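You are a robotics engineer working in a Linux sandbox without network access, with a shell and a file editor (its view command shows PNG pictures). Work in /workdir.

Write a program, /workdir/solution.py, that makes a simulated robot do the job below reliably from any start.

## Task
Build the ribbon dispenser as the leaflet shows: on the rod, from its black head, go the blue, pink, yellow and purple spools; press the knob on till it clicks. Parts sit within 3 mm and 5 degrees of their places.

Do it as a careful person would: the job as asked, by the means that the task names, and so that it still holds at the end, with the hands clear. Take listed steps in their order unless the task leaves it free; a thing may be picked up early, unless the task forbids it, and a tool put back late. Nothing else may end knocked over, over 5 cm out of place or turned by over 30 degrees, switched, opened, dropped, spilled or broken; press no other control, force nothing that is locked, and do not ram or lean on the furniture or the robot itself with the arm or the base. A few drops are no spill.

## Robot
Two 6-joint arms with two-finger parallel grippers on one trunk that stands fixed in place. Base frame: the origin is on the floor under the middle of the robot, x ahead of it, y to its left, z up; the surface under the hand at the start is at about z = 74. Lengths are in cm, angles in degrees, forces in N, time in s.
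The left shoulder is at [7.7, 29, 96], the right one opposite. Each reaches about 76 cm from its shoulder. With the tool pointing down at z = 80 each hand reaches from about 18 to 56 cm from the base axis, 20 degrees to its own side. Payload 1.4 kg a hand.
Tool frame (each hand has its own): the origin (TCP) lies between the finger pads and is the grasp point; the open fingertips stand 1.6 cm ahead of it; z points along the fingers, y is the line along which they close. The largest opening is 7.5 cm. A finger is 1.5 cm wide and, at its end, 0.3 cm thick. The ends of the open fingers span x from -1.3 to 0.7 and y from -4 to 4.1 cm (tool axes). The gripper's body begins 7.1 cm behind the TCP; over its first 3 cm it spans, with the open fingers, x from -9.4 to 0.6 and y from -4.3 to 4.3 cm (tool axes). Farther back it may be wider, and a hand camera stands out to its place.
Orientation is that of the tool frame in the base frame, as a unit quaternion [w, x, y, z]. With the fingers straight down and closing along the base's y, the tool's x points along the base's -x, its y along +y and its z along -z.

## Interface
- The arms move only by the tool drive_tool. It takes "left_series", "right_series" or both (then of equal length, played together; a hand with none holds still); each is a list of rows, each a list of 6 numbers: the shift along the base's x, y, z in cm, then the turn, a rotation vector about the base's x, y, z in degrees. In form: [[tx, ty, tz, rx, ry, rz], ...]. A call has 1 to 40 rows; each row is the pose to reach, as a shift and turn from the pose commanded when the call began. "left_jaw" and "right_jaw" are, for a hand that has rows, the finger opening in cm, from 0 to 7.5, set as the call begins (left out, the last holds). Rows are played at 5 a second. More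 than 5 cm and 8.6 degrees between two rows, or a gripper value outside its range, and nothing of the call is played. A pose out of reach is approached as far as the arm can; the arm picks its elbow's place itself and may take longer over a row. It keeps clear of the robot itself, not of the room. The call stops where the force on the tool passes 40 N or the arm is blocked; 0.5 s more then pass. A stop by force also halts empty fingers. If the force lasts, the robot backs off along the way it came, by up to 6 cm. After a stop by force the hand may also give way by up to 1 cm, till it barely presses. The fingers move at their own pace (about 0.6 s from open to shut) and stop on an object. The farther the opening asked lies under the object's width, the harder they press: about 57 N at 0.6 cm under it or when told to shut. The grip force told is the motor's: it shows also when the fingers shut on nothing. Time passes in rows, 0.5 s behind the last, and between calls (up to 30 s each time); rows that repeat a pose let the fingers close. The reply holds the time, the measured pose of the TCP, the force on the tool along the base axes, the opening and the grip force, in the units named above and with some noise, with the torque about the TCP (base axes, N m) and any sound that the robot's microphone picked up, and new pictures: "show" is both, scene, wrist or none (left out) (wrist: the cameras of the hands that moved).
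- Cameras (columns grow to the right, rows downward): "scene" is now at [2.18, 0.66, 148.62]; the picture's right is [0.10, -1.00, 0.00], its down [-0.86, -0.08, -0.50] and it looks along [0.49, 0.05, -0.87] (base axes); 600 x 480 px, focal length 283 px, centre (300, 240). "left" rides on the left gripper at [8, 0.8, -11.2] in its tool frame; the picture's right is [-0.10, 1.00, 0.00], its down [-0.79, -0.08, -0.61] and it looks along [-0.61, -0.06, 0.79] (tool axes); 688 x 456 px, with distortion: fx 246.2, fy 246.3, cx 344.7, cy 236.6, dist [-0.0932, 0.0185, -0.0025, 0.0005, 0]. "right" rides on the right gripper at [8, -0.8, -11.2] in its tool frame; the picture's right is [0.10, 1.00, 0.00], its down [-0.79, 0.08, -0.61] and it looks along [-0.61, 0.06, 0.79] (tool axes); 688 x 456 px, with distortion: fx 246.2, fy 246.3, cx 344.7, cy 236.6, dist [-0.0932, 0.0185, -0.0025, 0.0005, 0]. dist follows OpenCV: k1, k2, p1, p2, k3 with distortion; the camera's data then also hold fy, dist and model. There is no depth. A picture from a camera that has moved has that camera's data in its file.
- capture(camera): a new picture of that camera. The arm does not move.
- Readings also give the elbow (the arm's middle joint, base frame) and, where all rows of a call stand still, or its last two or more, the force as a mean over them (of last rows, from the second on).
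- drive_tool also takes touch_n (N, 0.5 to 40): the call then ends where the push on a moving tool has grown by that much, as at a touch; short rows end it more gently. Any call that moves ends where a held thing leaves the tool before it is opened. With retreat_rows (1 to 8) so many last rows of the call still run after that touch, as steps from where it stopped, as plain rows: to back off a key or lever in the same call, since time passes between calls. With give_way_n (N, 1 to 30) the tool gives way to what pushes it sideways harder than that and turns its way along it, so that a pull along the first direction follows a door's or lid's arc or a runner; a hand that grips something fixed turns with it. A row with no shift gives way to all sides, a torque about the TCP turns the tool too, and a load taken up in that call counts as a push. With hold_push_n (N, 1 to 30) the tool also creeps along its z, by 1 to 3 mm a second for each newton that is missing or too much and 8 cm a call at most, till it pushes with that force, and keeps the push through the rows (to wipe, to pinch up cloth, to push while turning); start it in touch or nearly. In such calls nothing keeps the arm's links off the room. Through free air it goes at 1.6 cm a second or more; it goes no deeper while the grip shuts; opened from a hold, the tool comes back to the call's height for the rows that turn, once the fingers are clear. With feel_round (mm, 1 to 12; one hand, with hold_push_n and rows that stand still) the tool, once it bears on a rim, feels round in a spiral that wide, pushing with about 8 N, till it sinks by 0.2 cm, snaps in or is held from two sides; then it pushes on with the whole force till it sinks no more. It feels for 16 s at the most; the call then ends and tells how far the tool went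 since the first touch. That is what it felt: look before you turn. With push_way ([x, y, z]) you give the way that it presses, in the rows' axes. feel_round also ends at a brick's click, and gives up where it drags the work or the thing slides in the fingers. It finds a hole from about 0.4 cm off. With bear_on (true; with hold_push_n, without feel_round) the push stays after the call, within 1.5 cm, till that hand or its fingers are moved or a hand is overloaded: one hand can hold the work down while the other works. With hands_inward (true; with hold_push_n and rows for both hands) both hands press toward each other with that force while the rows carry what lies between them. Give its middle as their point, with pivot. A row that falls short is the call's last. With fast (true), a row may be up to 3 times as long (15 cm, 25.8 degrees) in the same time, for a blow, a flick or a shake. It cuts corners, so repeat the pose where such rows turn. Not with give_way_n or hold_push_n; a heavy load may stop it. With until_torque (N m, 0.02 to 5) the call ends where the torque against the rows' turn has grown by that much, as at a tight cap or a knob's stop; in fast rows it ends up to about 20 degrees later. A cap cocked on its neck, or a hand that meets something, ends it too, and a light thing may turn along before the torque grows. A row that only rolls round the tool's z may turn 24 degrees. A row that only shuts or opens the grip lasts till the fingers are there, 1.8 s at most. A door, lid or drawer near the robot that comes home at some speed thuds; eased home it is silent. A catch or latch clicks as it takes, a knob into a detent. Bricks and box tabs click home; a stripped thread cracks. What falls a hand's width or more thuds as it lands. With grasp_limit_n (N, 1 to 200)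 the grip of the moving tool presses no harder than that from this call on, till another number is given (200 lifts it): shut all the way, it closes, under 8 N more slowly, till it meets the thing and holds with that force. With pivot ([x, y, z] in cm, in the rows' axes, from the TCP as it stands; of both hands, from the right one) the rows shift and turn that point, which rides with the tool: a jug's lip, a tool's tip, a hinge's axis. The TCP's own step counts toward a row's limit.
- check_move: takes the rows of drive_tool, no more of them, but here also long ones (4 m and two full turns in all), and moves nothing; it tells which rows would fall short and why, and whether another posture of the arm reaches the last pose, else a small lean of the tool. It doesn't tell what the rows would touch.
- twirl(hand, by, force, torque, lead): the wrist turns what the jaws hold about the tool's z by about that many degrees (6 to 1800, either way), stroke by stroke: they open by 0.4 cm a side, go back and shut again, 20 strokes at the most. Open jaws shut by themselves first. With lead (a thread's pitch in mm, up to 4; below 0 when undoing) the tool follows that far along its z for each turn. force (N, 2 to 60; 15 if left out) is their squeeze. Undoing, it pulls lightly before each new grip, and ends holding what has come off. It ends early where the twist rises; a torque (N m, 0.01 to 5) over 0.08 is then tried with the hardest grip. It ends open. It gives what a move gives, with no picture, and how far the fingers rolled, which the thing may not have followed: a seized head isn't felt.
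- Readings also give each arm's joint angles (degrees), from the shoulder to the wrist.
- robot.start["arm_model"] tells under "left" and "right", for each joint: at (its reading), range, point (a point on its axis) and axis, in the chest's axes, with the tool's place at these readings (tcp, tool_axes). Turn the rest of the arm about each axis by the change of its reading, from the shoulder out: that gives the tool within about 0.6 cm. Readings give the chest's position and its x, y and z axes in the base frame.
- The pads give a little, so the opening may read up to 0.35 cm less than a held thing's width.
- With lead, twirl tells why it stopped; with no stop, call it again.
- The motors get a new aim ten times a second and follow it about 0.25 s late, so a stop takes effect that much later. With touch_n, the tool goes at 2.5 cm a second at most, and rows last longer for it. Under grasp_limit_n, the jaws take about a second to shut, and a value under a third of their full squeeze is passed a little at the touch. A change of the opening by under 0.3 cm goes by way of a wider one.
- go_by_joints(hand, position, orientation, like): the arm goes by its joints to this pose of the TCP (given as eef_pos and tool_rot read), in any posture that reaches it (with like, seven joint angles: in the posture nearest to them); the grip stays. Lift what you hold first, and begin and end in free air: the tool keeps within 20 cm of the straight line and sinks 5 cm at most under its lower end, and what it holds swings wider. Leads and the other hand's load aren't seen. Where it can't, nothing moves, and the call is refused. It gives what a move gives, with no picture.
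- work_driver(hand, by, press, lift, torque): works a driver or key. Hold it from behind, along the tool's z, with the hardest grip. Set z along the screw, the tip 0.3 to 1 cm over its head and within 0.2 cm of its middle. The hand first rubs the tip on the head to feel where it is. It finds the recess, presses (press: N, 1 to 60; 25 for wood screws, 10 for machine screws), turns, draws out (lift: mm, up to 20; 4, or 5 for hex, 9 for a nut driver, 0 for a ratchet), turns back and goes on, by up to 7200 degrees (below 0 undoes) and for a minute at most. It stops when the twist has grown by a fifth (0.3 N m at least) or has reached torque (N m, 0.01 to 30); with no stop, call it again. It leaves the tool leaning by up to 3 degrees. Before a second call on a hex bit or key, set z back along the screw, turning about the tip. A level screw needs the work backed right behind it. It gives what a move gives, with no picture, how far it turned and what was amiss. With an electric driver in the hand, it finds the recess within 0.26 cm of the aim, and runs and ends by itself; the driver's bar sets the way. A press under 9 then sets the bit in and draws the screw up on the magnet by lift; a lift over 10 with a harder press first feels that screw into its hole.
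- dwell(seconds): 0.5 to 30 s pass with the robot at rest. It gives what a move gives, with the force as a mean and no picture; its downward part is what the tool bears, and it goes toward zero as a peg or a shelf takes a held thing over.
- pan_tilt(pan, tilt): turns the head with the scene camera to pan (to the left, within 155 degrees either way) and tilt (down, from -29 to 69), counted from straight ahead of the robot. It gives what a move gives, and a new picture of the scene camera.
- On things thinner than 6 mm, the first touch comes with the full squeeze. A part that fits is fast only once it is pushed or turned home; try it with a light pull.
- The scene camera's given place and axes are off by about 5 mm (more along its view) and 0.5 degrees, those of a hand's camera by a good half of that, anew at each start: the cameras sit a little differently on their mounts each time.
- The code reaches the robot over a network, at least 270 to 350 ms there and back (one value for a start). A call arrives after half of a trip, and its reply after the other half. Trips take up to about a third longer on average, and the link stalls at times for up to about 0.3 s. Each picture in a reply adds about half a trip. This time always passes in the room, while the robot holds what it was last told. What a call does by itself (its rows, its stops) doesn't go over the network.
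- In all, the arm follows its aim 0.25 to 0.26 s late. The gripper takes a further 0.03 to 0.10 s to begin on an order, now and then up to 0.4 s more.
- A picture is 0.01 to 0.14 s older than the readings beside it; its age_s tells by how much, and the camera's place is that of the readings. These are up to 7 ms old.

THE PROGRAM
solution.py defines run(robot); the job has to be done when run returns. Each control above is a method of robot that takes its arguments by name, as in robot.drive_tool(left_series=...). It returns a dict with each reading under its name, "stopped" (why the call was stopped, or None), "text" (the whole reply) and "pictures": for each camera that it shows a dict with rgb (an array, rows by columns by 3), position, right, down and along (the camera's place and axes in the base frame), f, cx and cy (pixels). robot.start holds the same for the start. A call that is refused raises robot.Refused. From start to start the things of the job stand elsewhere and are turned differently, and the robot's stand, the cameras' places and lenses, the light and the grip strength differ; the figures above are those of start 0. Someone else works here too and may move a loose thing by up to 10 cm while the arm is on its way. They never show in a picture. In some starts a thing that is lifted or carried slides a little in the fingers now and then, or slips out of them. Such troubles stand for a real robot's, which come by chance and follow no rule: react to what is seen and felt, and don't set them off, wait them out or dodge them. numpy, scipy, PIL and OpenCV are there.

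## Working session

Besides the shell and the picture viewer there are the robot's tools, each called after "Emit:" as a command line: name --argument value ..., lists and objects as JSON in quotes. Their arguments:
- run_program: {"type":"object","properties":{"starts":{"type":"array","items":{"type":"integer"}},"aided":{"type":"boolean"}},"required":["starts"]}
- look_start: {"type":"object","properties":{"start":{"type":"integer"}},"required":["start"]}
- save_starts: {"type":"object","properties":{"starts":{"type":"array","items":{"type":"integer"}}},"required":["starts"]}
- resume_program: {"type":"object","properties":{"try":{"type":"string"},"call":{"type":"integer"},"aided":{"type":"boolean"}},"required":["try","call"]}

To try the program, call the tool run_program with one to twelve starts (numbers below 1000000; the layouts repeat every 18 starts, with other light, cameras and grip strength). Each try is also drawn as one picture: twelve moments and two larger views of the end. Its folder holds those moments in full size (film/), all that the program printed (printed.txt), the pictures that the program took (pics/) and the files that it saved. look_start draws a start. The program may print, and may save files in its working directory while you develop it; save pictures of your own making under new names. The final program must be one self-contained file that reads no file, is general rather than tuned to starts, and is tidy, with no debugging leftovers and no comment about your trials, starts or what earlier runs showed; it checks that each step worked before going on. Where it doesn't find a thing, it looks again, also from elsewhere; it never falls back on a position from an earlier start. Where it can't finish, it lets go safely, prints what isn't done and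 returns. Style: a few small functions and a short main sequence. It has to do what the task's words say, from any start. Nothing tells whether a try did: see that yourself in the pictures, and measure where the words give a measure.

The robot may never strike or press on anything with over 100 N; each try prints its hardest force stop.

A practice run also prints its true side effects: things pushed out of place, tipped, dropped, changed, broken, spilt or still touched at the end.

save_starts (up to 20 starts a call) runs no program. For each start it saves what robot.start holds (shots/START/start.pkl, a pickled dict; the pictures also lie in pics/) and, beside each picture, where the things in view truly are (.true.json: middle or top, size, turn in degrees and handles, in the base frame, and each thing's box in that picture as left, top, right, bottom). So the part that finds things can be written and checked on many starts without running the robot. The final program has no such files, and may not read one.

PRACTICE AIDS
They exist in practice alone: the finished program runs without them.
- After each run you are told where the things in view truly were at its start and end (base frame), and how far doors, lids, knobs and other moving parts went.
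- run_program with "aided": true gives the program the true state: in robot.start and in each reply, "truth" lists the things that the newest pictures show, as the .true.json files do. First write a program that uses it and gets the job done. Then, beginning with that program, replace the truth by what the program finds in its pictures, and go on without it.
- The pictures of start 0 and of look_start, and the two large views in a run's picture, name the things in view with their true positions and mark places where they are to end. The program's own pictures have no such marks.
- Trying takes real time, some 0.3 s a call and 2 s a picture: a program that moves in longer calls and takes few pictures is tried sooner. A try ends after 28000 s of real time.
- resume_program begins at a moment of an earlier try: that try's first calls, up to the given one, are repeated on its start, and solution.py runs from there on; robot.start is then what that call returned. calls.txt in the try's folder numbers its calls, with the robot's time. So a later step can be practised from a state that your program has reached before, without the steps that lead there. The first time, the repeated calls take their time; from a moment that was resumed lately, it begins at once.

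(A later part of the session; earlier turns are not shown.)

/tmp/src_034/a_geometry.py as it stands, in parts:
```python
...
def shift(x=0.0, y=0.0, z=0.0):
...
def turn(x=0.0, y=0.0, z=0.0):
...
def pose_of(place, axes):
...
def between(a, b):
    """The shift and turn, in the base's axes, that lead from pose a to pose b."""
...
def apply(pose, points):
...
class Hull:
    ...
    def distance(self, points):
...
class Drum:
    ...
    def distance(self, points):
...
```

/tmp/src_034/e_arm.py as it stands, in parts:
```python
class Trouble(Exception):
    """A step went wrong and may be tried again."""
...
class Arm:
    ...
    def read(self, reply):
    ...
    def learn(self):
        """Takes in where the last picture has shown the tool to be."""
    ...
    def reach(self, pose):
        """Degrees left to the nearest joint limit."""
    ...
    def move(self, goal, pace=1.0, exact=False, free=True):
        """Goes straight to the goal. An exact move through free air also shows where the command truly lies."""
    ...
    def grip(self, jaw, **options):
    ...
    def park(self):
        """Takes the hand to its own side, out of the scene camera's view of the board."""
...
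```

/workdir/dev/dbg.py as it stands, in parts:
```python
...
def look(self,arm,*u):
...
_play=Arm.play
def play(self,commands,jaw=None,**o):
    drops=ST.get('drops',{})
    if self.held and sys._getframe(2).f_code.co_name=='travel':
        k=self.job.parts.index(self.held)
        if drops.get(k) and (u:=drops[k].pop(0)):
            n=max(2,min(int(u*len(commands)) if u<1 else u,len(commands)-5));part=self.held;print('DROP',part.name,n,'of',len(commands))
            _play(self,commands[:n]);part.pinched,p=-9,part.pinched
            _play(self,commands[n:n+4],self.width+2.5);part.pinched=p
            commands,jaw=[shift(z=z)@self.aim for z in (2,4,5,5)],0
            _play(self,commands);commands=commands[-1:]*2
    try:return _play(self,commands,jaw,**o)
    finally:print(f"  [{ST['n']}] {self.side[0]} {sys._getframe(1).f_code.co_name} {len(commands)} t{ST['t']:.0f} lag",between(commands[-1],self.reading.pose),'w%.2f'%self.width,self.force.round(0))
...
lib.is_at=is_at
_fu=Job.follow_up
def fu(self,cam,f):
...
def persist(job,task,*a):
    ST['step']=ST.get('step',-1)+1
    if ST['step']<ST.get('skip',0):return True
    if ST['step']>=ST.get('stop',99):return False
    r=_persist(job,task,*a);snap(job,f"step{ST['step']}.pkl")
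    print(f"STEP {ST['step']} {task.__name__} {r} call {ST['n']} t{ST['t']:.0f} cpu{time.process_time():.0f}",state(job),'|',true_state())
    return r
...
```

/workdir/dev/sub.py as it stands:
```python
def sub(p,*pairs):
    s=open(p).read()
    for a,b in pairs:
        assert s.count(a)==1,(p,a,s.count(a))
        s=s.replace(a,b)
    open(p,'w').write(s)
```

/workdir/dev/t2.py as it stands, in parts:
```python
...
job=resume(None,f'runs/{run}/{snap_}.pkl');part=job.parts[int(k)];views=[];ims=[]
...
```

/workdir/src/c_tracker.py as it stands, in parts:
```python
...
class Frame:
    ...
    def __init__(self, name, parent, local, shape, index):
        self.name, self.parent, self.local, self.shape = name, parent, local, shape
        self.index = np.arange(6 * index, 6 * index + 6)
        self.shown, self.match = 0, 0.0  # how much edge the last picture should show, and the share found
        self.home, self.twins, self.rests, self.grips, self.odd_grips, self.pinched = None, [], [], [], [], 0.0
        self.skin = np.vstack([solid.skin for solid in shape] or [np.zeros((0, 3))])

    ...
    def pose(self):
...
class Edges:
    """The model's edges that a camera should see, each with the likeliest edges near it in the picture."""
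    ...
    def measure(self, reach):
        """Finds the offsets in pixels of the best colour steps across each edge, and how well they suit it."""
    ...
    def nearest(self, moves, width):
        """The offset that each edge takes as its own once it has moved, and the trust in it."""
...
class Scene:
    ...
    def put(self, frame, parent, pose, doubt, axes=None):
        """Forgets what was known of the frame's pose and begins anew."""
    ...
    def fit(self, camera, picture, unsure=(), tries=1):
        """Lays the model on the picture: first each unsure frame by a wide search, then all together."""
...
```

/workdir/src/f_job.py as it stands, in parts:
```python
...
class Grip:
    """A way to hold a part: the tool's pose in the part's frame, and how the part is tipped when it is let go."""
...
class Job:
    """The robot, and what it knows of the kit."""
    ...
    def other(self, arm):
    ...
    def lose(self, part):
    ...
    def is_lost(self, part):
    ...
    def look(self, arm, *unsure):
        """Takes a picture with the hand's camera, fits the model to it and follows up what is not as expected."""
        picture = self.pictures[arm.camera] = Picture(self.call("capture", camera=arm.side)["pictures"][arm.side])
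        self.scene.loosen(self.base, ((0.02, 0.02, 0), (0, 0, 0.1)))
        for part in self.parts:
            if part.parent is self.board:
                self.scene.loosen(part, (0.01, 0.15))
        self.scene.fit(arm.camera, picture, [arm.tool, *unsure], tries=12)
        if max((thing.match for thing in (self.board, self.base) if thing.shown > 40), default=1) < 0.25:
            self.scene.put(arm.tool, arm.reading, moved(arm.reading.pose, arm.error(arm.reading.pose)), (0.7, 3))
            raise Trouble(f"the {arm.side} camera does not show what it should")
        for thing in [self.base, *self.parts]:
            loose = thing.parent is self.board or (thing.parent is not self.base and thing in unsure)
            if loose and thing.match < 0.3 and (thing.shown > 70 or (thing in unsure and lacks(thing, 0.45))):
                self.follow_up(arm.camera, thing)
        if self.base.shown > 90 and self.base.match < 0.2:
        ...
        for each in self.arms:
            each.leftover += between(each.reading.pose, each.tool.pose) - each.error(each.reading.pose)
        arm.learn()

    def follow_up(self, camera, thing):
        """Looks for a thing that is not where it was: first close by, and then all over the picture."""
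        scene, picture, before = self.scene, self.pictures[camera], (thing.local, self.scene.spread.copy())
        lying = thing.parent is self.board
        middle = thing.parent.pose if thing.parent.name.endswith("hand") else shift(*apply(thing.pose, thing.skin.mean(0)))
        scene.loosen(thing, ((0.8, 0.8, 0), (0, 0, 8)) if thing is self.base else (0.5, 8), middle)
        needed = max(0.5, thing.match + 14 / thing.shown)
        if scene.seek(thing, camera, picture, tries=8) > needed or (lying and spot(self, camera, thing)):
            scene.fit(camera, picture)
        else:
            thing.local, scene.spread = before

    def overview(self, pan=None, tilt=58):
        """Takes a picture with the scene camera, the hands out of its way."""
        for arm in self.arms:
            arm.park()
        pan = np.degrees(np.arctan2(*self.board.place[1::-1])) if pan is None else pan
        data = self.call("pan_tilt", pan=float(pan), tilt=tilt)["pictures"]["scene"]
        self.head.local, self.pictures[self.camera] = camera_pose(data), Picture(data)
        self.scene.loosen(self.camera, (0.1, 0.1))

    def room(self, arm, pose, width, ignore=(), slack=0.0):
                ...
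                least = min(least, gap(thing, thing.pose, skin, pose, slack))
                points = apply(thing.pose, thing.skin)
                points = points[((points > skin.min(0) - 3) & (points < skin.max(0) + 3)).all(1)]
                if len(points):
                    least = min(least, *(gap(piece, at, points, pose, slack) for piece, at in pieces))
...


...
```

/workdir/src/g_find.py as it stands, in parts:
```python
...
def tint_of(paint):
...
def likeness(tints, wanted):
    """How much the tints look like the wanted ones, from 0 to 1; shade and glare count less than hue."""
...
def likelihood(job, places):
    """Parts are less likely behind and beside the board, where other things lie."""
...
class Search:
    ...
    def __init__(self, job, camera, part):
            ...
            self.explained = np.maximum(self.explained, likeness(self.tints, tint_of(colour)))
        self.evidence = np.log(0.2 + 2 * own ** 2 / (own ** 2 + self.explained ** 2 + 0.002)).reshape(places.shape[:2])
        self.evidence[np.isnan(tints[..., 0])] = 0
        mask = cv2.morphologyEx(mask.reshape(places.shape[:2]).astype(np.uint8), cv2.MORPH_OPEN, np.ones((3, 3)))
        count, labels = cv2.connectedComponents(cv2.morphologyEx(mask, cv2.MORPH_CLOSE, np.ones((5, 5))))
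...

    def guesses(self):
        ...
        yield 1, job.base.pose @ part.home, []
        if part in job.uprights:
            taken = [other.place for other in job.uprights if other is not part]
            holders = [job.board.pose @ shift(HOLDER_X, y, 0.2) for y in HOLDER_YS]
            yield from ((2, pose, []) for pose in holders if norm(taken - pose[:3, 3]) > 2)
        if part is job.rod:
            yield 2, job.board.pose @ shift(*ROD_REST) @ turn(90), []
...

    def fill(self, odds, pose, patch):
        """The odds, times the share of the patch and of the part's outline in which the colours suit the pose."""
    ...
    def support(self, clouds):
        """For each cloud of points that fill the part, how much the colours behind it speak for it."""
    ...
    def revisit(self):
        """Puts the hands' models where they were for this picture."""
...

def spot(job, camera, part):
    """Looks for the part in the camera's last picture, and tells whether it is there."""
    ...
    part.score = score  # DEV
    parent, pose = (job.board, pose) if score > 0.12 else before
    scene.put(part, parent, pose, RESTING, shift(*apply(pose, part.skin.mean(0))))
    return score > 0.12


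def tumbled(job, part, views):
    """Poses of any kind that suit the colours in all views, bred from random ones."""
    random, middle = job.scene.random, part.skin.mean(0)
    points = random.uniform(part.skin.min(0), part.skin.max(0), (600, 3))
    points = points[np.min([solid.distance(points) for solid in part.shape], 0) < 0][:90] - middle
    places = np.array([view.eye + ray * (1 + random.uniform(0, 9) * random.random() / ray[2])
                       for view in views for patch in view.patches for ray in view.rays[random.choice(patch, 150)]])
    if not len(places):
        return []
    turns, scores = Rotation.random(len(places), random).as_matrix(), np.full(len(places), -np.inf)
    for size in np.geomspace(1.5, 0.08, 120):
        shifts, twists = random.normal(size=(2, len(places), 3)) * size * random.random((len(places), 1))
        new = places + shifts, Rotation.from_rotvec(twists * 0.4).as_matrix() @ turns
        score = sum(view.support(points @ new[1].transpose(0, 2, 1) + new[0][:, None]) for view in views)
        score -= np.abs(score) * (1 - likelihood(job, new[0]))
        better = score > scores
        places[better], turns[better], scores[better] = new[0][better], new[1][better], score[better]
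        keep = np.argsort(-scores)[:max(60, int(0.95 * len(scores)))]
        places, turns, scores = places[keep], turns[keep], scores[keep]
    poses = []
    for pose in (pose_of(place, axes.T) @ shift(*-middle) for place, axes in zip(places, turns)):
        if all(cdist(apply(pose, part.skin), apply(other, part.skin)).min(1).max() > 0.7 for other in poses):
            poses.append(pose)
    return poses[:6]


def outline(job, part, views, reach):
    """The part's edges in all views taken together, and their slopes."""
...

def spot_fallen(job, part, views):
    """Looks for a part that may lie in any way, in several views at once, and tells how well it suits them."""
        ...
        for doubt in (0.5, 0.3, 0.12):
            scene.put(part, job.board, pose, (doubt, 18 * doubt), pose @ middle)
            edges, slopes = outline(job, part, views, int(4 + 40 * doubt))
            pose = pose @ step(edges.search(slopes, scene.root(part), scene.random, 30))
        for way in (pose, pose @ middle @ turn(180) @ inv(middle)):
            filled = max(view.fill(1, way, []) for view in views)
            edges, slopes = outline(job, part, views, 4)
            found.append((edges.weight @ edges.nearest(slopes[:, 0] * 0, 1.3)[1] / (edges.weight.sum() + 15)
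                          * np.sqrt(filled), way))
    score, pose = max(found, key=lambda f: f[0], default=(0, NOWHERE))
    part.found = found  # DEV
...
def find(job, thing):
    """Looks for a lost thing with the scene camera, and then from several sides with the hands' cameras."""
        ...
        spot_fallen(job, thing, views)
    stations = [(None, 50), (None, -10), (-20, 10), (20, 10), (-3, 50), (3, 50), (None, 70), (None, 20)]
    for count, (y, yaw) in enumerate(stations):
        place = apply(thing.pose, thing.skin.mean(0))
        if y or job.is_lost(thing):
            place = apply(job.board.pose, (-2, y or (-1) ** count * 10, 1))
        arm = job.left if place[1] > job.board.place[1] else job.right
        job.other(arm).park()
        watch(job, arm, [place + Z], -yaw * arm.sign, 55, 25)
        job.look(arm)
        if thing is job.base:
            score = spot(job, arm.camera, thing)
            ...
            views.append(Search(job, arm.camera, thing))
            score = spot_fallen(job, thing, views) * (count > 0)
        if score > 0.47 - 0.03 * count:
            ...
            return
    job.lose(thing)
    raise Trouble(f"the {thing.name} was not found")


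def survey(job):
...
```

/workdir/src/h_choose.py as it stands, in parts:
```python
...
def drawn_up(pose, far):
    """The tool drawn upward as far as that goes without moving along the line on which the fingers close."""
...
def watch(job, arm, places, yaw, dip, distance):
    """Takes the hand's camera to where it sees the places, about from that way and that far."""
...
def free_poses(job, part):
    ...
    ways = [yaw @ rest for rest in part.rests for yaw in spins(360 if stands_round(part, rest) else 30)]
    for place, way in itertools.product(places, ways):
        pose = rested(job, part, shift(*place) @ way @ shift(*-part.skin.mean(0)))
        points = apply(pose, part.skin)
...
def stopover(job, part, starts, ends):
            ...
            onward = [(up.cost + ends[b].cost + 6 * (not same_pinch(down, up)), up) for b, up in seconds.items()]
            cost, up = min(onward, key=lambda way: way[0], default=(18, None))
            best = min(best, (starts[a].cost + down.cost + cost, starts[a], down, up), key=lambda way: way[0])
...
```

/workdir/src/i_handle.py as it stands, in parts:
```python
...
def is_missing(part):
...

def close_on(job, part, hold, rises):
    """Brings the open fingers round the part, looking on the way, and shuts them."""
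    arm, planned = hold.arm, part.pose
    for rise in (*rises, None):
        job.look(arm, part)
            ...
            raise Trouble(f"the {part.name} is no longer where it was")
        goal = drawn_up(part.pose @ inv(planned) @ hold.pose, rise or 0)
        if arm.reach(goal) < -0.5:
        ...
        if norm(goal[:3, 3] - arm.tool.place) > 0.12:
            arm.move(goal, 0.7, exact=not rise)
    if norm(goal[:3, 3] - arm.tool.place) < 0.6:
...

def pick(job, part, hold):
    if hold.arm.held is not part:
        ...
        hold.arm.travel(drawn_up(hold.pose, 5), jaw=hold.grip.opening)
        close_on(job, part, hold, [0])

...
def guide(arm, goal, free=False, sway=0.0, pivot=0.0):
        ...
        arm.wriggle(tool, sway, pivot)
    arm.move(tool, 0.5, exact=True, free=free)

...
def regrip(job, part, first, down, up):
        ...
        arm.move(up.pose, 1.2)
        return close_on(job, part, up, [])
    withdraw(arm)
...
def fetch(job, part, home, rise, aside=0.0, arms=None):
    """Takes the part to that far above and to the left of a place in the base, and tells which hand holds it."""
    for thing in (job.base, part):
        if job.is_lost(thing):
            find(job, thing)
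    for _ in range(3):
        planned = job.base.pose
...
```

View /workdir/v.png

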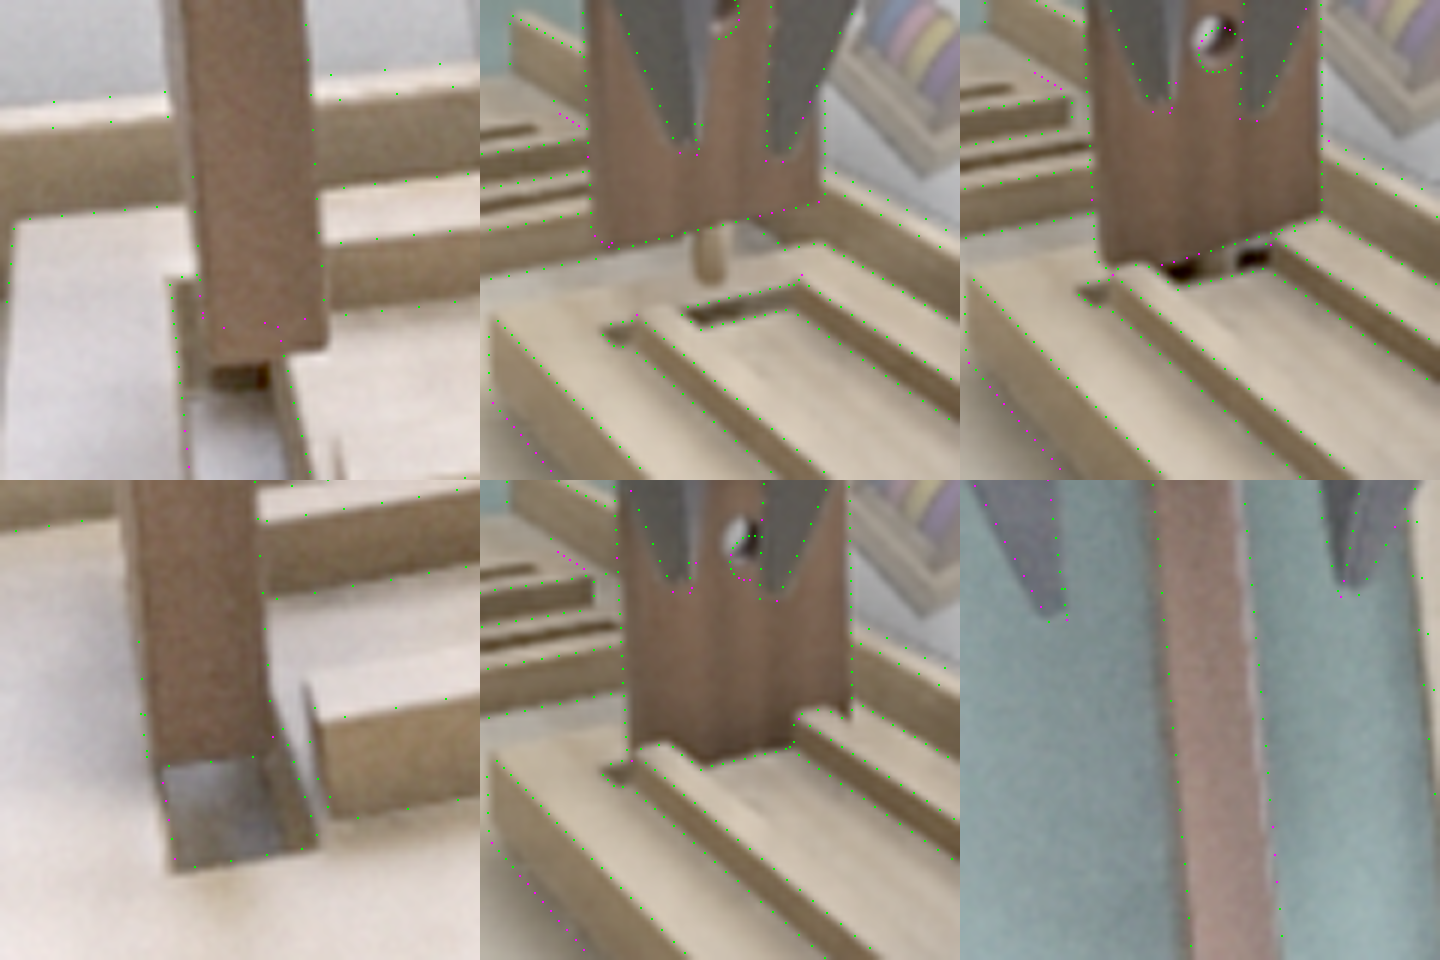

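```bash
cd /workdir && python3 - <<'E'
import sys; sys.path.insert(0,'dev')
from sub import sub
sub('src/c_tracker.py',
("        self.skin = np.vstack([solid.skin for solid in shape]","        self.right_way_round = 0.0  # how much speaks against its two ends being mixed up\n        self.skin = np.vstack([solid.skin for solid in shape]"))
sub('src/f_job.py',
('''        arm.learn()

''','''        arm.learn()
        for part in unsure:
            self.tell_ends(part, arm.camera, picture)

    def tell_ends(self, part, camera, picture):
        """Weighs at which end an upright has its peg or the knob its hole, and turns the model over if need be."""
        if part not in (*self.uprights, self.knob) or part.parent in (self.base, self.floor) or part.right_way_round > 15:
            return
        middle, local = shift(*part.shape[0].skin.mean(0)), part.local
        over = middle @ turn(y=180) @ inv(middle)
        for sign, part.local in ((-1, local @ over), (1, local)):
            edges = Edges(self.scene.frames, camera, picture).measure(4)
            weight = edges.weight * edges.lit * (edges.owner == self.scene.frames.index(part)) * np.isin(edges.solid, (1, 2))
            buried = apply(part.pose, part.skin)[:, 2].min() < self.board.place[2] - 1
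            part.right_way_round += sign * (weight @ (edges.nearest(0 * weight, 1.5)[1] - 0.25) - 20 * buried)
        if part.right_way_round < -4:
            part.right_way_round *= -1
            self.scene.put(part, part.parent, part.pose @ over, (0.15, 2), part.pose @ middle)
            for arm in (arm for arm in self.arms if arm.held is part):
                arm.hold = arm.hold._replace(grip=Grip(4, inv(part.local), arm.hold.grip.width, np.eye(4), 0.9))
                raise Trouble(f"the {part.name} is held the wrong way round")

'''),
('''(lying and spot(self, camera, thing)):
            scene.fit(camera, picture)
        else:
            thing.local, scene.spread = before
''','''(lying and spot(self, camera, thing, 0.25)):
            scene.fit(camera, picture)
        else:
            thing.local, scene.spread = before
            if lying and thing is not self.base and thing.match < 0.15:
                self.lose(thing)
'''))
sub('src/g_find.py',
("def spot(job, camera, part):","def spot(job, camera, part, needed=0.12):"),
('''    parent, pose = (job.board, pose) if score > 0.12 else before
''','''    parent, pose = (job.board, pose) if score > needed else before
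    part.right_way_round = 0
'''),
("    return score > 0.12\n","    return score > needed\n"),
('''            taken = [other.place for other in job.uprights if other is not part]
            holders = [job.board.pose @ shift(HOLDER_X, y, 0.2) for y in HOLDER_YS]
            yield from ((2, pose, []) for pose in holders if norm(taken - pose[:3, 3]) > 2)
''','''            yield 2, job.board.pose @ shift(HOLDER_X, HOLDER_YS[job.uprights.index(part)], 0.2), []
'''),
('''        for way in (pose, pose @ middle @ turn(180) @ inv(middle)):
            filled = max(view.fill(1, way, []) for view in views)
            edges, slopes = outline(job, part, views, 4)
            found.append((edges.weight @ edges.nearest(slopes[:, 0] * 0, 1.3)[1] / (edges.weight.sum() + 15)
                          * np.sqrt(filled), way))
''','''        filled = max(view.fill(1, pose, []) for view in views)
        edges = outline(job, part, views, 4)[0]
        match = edges.weight @ edges.nearest(0 * edges.weight, 1.3)[1] / (edges.weight.sum() + 15)
        found.append((match * np.sqrt(filled), pose))
'''),
('''pose @ middle)
    return score
''','''pose @ middle)
    part.right_way_round = 3 * pose[2, 2]
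    for view in views:
        job.tell_ends(part, *view.revisit())
    return score
'''),
("        place = apply(thing.pose, thing.skin.mean(0))\n","        points = apply(thing.pose, thing.skin)\n        place = np.r_[points[:, :2].mean(0), points[:, 2].max()]\n"))
s=open('src/i_handle.py').read()
a=s.index('def close_on');b=s.index('def pick')
s=s[:a]+'''def reach_round(job, part, hold, rises):
    """Brings the open fingers round the part, looking on the way, and tells where the tool should then be."""
    arm, planned = hold.arm, part.pose
    for rise in (*rises, None):
        job.look(arm, part)
        off = between(planned, part.pose)
        if norm(off[:3]) > 1.0 or norm(off[3:]) > 14 or (is_missing(part) and part.parent is not job.base):
            raise Trouble(f"the {part.name} is no longer where it was")
        goal = drawn_up(part.pose @ inv(planned) @ hold.pose, rise or 0)
        if arm.reach(goal) < -0.5:
            raise Trouble(f"the {part.name} is out of reach")
        if norm(goal[:3, 3] - arm.tool.place) > 0.12:
            arm.move(goal, 0.7, exact=not rise)
    return goal


def close_on(job, part, hold, rises):
    """Grips the part. If that fails, a loose part has to be looked for again."""
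    arm = hold.arm
    try:
        goal = reach_round(job, part, hold, rises)
        if norm(goal[:3, 3] - arm.tool.place) < 0.6:
            arm.grip(0)
        if abs(arm.width - hold.grip.width + 0.2) > 0.55:
            arm.grip(hold.grip.opening)
            raise Trouble(f"the fingers missed the {part.name}")
    except Trouble:
        if part.parent is job.board:
            job.lose(part)
        raise
    centred = shift(*arm.tool.pose[:3, 1] * ((arm.tool.place - goal[:3, 3]) @ arm.tool.pose[:3, 1]))
    job.scene.put(part, arm.tool, centred @ part.pose, ((0.15, 0.08, 0.15), (0.7, 3, 0.7)), arm.tool.pose)
    arm.held, arm.hold, part.pinched = part, hold._replace(pose=arm.tool.pose), arm.width


'''+s[b:]
s=s.replace('''def reach_round(job, part, hold, rises):''','''def reach_round(job, part, hold, looks):''').replace("for rise in (*rises, None):","for _ in range(looks):").replace("drawn_up(part.pose @ inv(planned) @ hold.pose, rise or 0)","part.pose @ inv(planned) @ hold.pose").replace("exact=not rise","exact=True").replace("hold, rises)","hold, looks)").replace("close_on(job, part, hold, [0])","close_on(job, part, hold, 2)").replace("close_on(job, part, up, [])","close_on(job, part, up, 1)")
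open('src/i_handle.py','w').write(s)
sub('src/i_handle.py',
('''    for thing in (job.base, part):
        if job.is_lost(thing):
            find(job, thing)
''','''    for thing in filter(job.is_lost, [job.base, *job.parts]):
        if not find(job, thing) and thing in (job.base, part):
            raise Trouble(f"the {thing.name} was not found")
'''))
sub('src/g_find.py',('''            return
    job.lose(thing)
    raise Trouble(f"the {thing.name} was not found")
''','''            return True
    job.lose(thing)
    return False
'''))
sub('src/h_choose.py',
('''    for place, way in itertools.product(places, ways):
''','''    if part in job.uprights:
        yield from (job.base.pose @ shift(0, 1.5, 3.5) @ way @ shift(z=-HOLE_Z) for way in ways[:12])  # on the cradle
    for place, way in itertools.product(places, ways):
'''),
("default=(18, None)","default=(job.scene.random.uniform(18, 26), None)"))
s=open('dev/dbg.py').read()
s=s.replace("_fu=Job.follow_up","""_te=Job.tell_ends
def te(self,f,*a):
    b,p=f.right_way_round,f.pose
    try:_te(self,f,*a)
    finally:
        if abs(b-f.right_way_round)>.5:print('   ends',f.name,'%.1f -> %.1f'%(b,f.right_way_round),'FLIP' if p[:3,2]@f.pose[:3,2]<0 else '')
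Job.tell_ends=te
_fu=Job.follow_up""")
s=s.replace("commands,jaw=[shift(z=z)@self.aim for z in (2,4,5,5)],0\n            _play(self,commands);commands=commands[-1:]*2","commands,jaw=(commands[n+4:]+commands[-1:]*6)[:6],0")
open('dev/dbg.py','w').write(s)
E
grep -n "end.arm.held\|def nominal" -r src | head; python3 dev/t2.py 036_start29 $(ls runs/036_start29 | grep '^tr[89][0-9].pkl' | sed 's/.pkl//') 1 $(ls runs/036_start29 | grep '^s009' | sed 's/s00//;s/.pkl//') 100 102 | head; dev/go "troubles=10,drops=[0,1,0,1],stop=3"
```

```text
spot_fallen  upright 
   ends upright -0.3 -> -2.8 
   ends upright -2.8 -> 10.4 FLIP
   ends upright 10.4 -> 17.4 
   0.23 [  7.09  27.28   4.49 -64.55  63.19 -60.65] [0.23, 0.19, 0.19, 0.17]
0.22812930752853577 [  7.09  27.28   4.49 -64.55  63.19 -60.65] [58.45 38.28 79.55] 2.497602939605713
0.19 [ 15.7   30.08   4.65 -94.67 -50.85 135.54]
0.19 [ 16.47  29.2    4.78 -83.36 -56.58 115.71]
0.17 [ 15.79  28.59   5.11 -91.72 -66.73  88.55]
0.17 [  15.35   30.63    5.16   98.47   62.74 -131.81]
```

View /workdir/v.png

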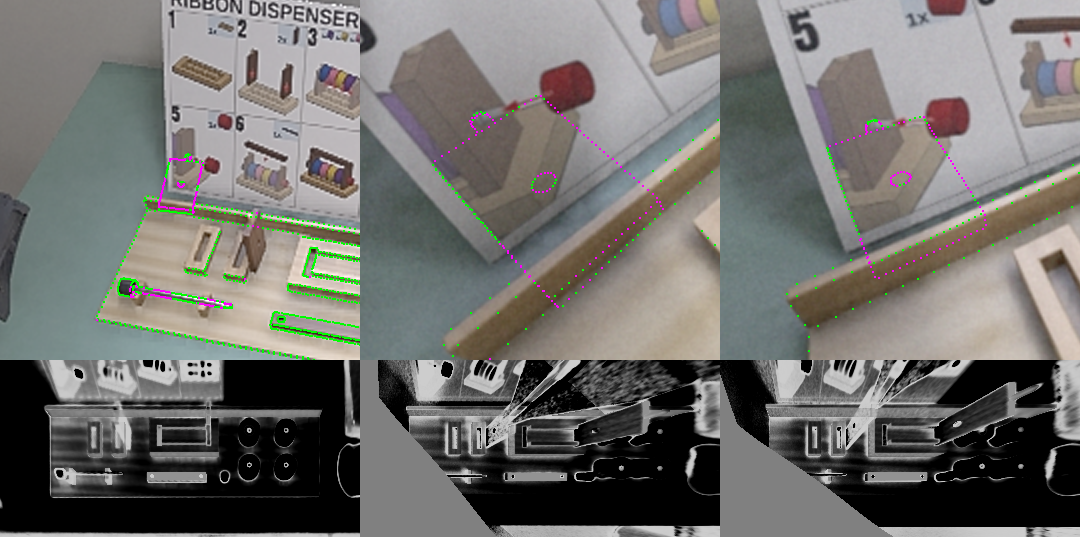

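```bash
cd /workdir && python3 - <<'E'
import sys; sys.path.insert(0,'dev')
from sub import sub
s=open('src/g_find.py').read()
a=s.index('def tumbled');b=s.index('def outline')
s=s[:a]+'''def tumbled(job, part, views):
    """Poses of any kind that suit the colours in all views, bred from random ones behind each patch."""
    random, middle, bred = job.scene.random, part.skin.mean(0), []
    points = random.uniform(part.skin.min(0), part.skin.max(0), (600, 3))
    points = points[np.min([solid.distance(points) for solid in part.shape], 0) < 0][:90] - middle
    for eye, rays in ((view.eye, view.rays[random.choice(patch, 200)]) for view in views[-3:] for patch in view.patches):
        places = eye + rays * (1 + (9 * random.random((200, 1)) ** 2 - 1) / rays[:, 2:])
        turns, scores = Rotation.random(200, random).as_matrix(), np.full(200, -np.inf)
        for size in np.geomspace(1.5, 0.08, 100):
            shifts, twists = random.normal(size=(2, len(places), 3)) * size * random.random((len(places), 1))
            new = places + shifts, Rotation.from_rotvec(twists * 0.4).as_matrix() @ turns
            score = sum(view.support(points @ new[1].transpose(0, 2, 1) + new[0][:, None]) for view in views)
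            score -= np.abs(score) * (1 - likelihood(job, new[0]))
            better = score > scores
            places[better], turns[better], scores[better] = new[0][better], new[1][better], score[better]
            keep = np.argsort(-scores)[:max(10, int(0.94 * len(scores)))]
            places, turns, scores = places[keep], turns[keep], scores[keep]
        bred += [(score, pose_of(place, axes.T) @ shift(*-middle)) for score, place, axes in zip(scores, places, turns)]
    poses = []
    for _, pose in sorted(bred, key=lambda each: -each[0]):
        apart = np.array([cdist(apply(pose, points), apply(other, points)).min(1).max() for other in poses])
        if len(poses) < 7 and all(apart > 0.9) and sum(apart < 5) < 4:
            poses.append(pose)
    return poses


'''.replace("apply(pose, points), apply(other, points)","apply(pose, part.skin), apply(other, part.skin)").replace("0.9) and","0.7) and")+s[b:]
open('src/g_find.py','w').write(s)
sub('src/g_find.py',
('''        self.evidence = np.log(0.2 + 2 * own ** 2 / (own ** 2 + self.explained ** 2 + 0.002)).reshape(places.shape[:2])
        self.evidence[np.isnan(tints[..., 0])] = 0
''','''        other = np.maximum(self.explained, rival * np.isnan(expected[:, 0])) ** 2 + 0.01
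        main, *trim = (likeness(self.tints, tint_of(s.paint)) ** 2 for s in part.shape if s.paint in PAINT)
        self.evidence = np.log(0.2 + np.max([2 * main / (main + other), *(t / (t + other) for t in trim)], 0))
        self.evidence = np.where(np.isnan(tints[..., 0]), 0, self.evidence.reshape(places.shape[:2]))
'''),
("[(None, 50), (None, -10), (-20, 10), (20, 10), (-3, 50), (3, 50), (None, 70), (None, 20)]","[(None, 30), (None, 30), (None, 70), (-20, 10), (20, 10), (-3, 50), (3, 50), (None, -20)]"),
('''        job.other(arm).park()
        watch(job, arm, [place + Z], -yaw * arm.sign, 55, 25)
        job.look(arm)
''','''        arm = job.other(arm) if count == 1 else arm
        try:
            job.other(arm).park()
            watch(job, arm, [place + Z], -yaw * arm.sign, 55, 25)
            job.look(arm)
        except Trouble:
            continue
'''),
("spot_fallen(job, thing, views) * (count > 0)","spot_fallen(job, thing, views) * (len(views) > 2)"))
E
python3 dev/t2.py 036_start29 $(ls runs/036_start29 | grep '^tr[89][0-9].pkl' | sed 's/.pkl//') 1 $(ls runs/036_start29 | grep '^s009' | sed 's/s00//;s/.pkl//') 100 102 | head -8; python3 dev/t2.py 034_start3 tr18 0 24 26 29 31 | head -7;  python3 dev/t2.py 036_start24 $(ls runs/036_start24 | grep '^tr2[0-9].pkl' | sed 's/.pkl//') 0 $(ls runs/036_start24 | grep '^s003' | sed 's/s00//;s/.pkl//') 34 36 | head -7
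```

```text
spot_fallen  upright 
   ends upright -3.0 -> 6.4 FLIP
   ends upright 6.4 -> 5.1 
   ends upright 5.1 -> 3.0 
   0.48 [ 3.7  14.25  1.16  1.6   0.37 -2.58] [0.48, 0.3, 0.27, 0.26]
0.48074640073061004 [ 3.7  14.25  1.16  1.6   0.37 -2.58] [50.1  24.39 80.87] 2.7006309032440186
0.27 [   4.16   14.27    9.48   75.48 -159.01  -18.59]
0.30 [   4.28   13.78    9.31   62.14 -165.37  -18.01]
spot_fallen  upright 
   ends upright -1.7 -> 4.1 FLIP
   ends upright 4.1 -> 9.3 
   ends upright 9.3 -> 10.2 
   ends upright 10.2 -> 15.3 
   0.43 [   4.7    19.71    2.1   -82.65    2.11 -157.93] [0.43, 0.32, 0.31, 0.28]
0.4276068047569656 [   4.7    19.71    2.1   -82.65    2.11 -157.93] [55.77 20.33 79.62] 2.9579567909240723
spot_fallen  upright 
   ends upright 0.0 -> -1.2 
   ends upright -1.2 -> -0.3 
   ends upright -0.3 -> -1.1 
   0.52 [  6.13   4.77   2.87 -79.23  49.2  -48.58] [0.52, 0.51, 0.51, 0.49]
0.5153156622431083 [  6.13   4.77   2.87 -79.23  49.2  -48.58] [47.24 12.51 77.51] 2.8156166076660156
0.52 [  6.13   4.77   2.87 -79.23  49.2  -48.58]
```

View /workdir/v.png

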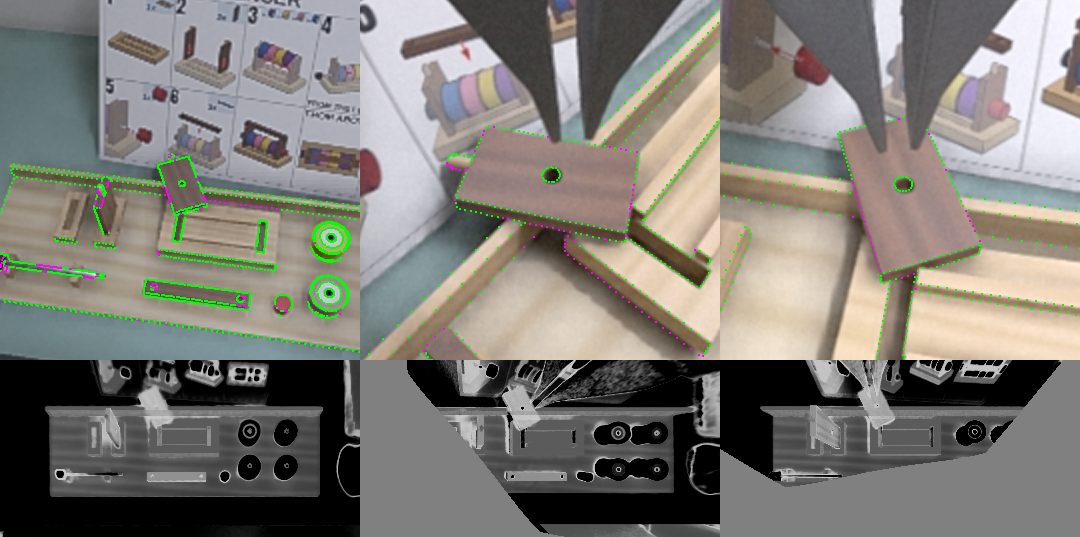

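```bash
cd /workdir && sed -i 's/edges.nearest(0 \* weight, 1.5)\[1\] - 0.25/edges.nearest(0 * weight, 2.0)[1] - 0.27/' src/f_job.py && dev/go "troubles=9,drops=[0,1],stop=3"
```

```text
(no output)
```

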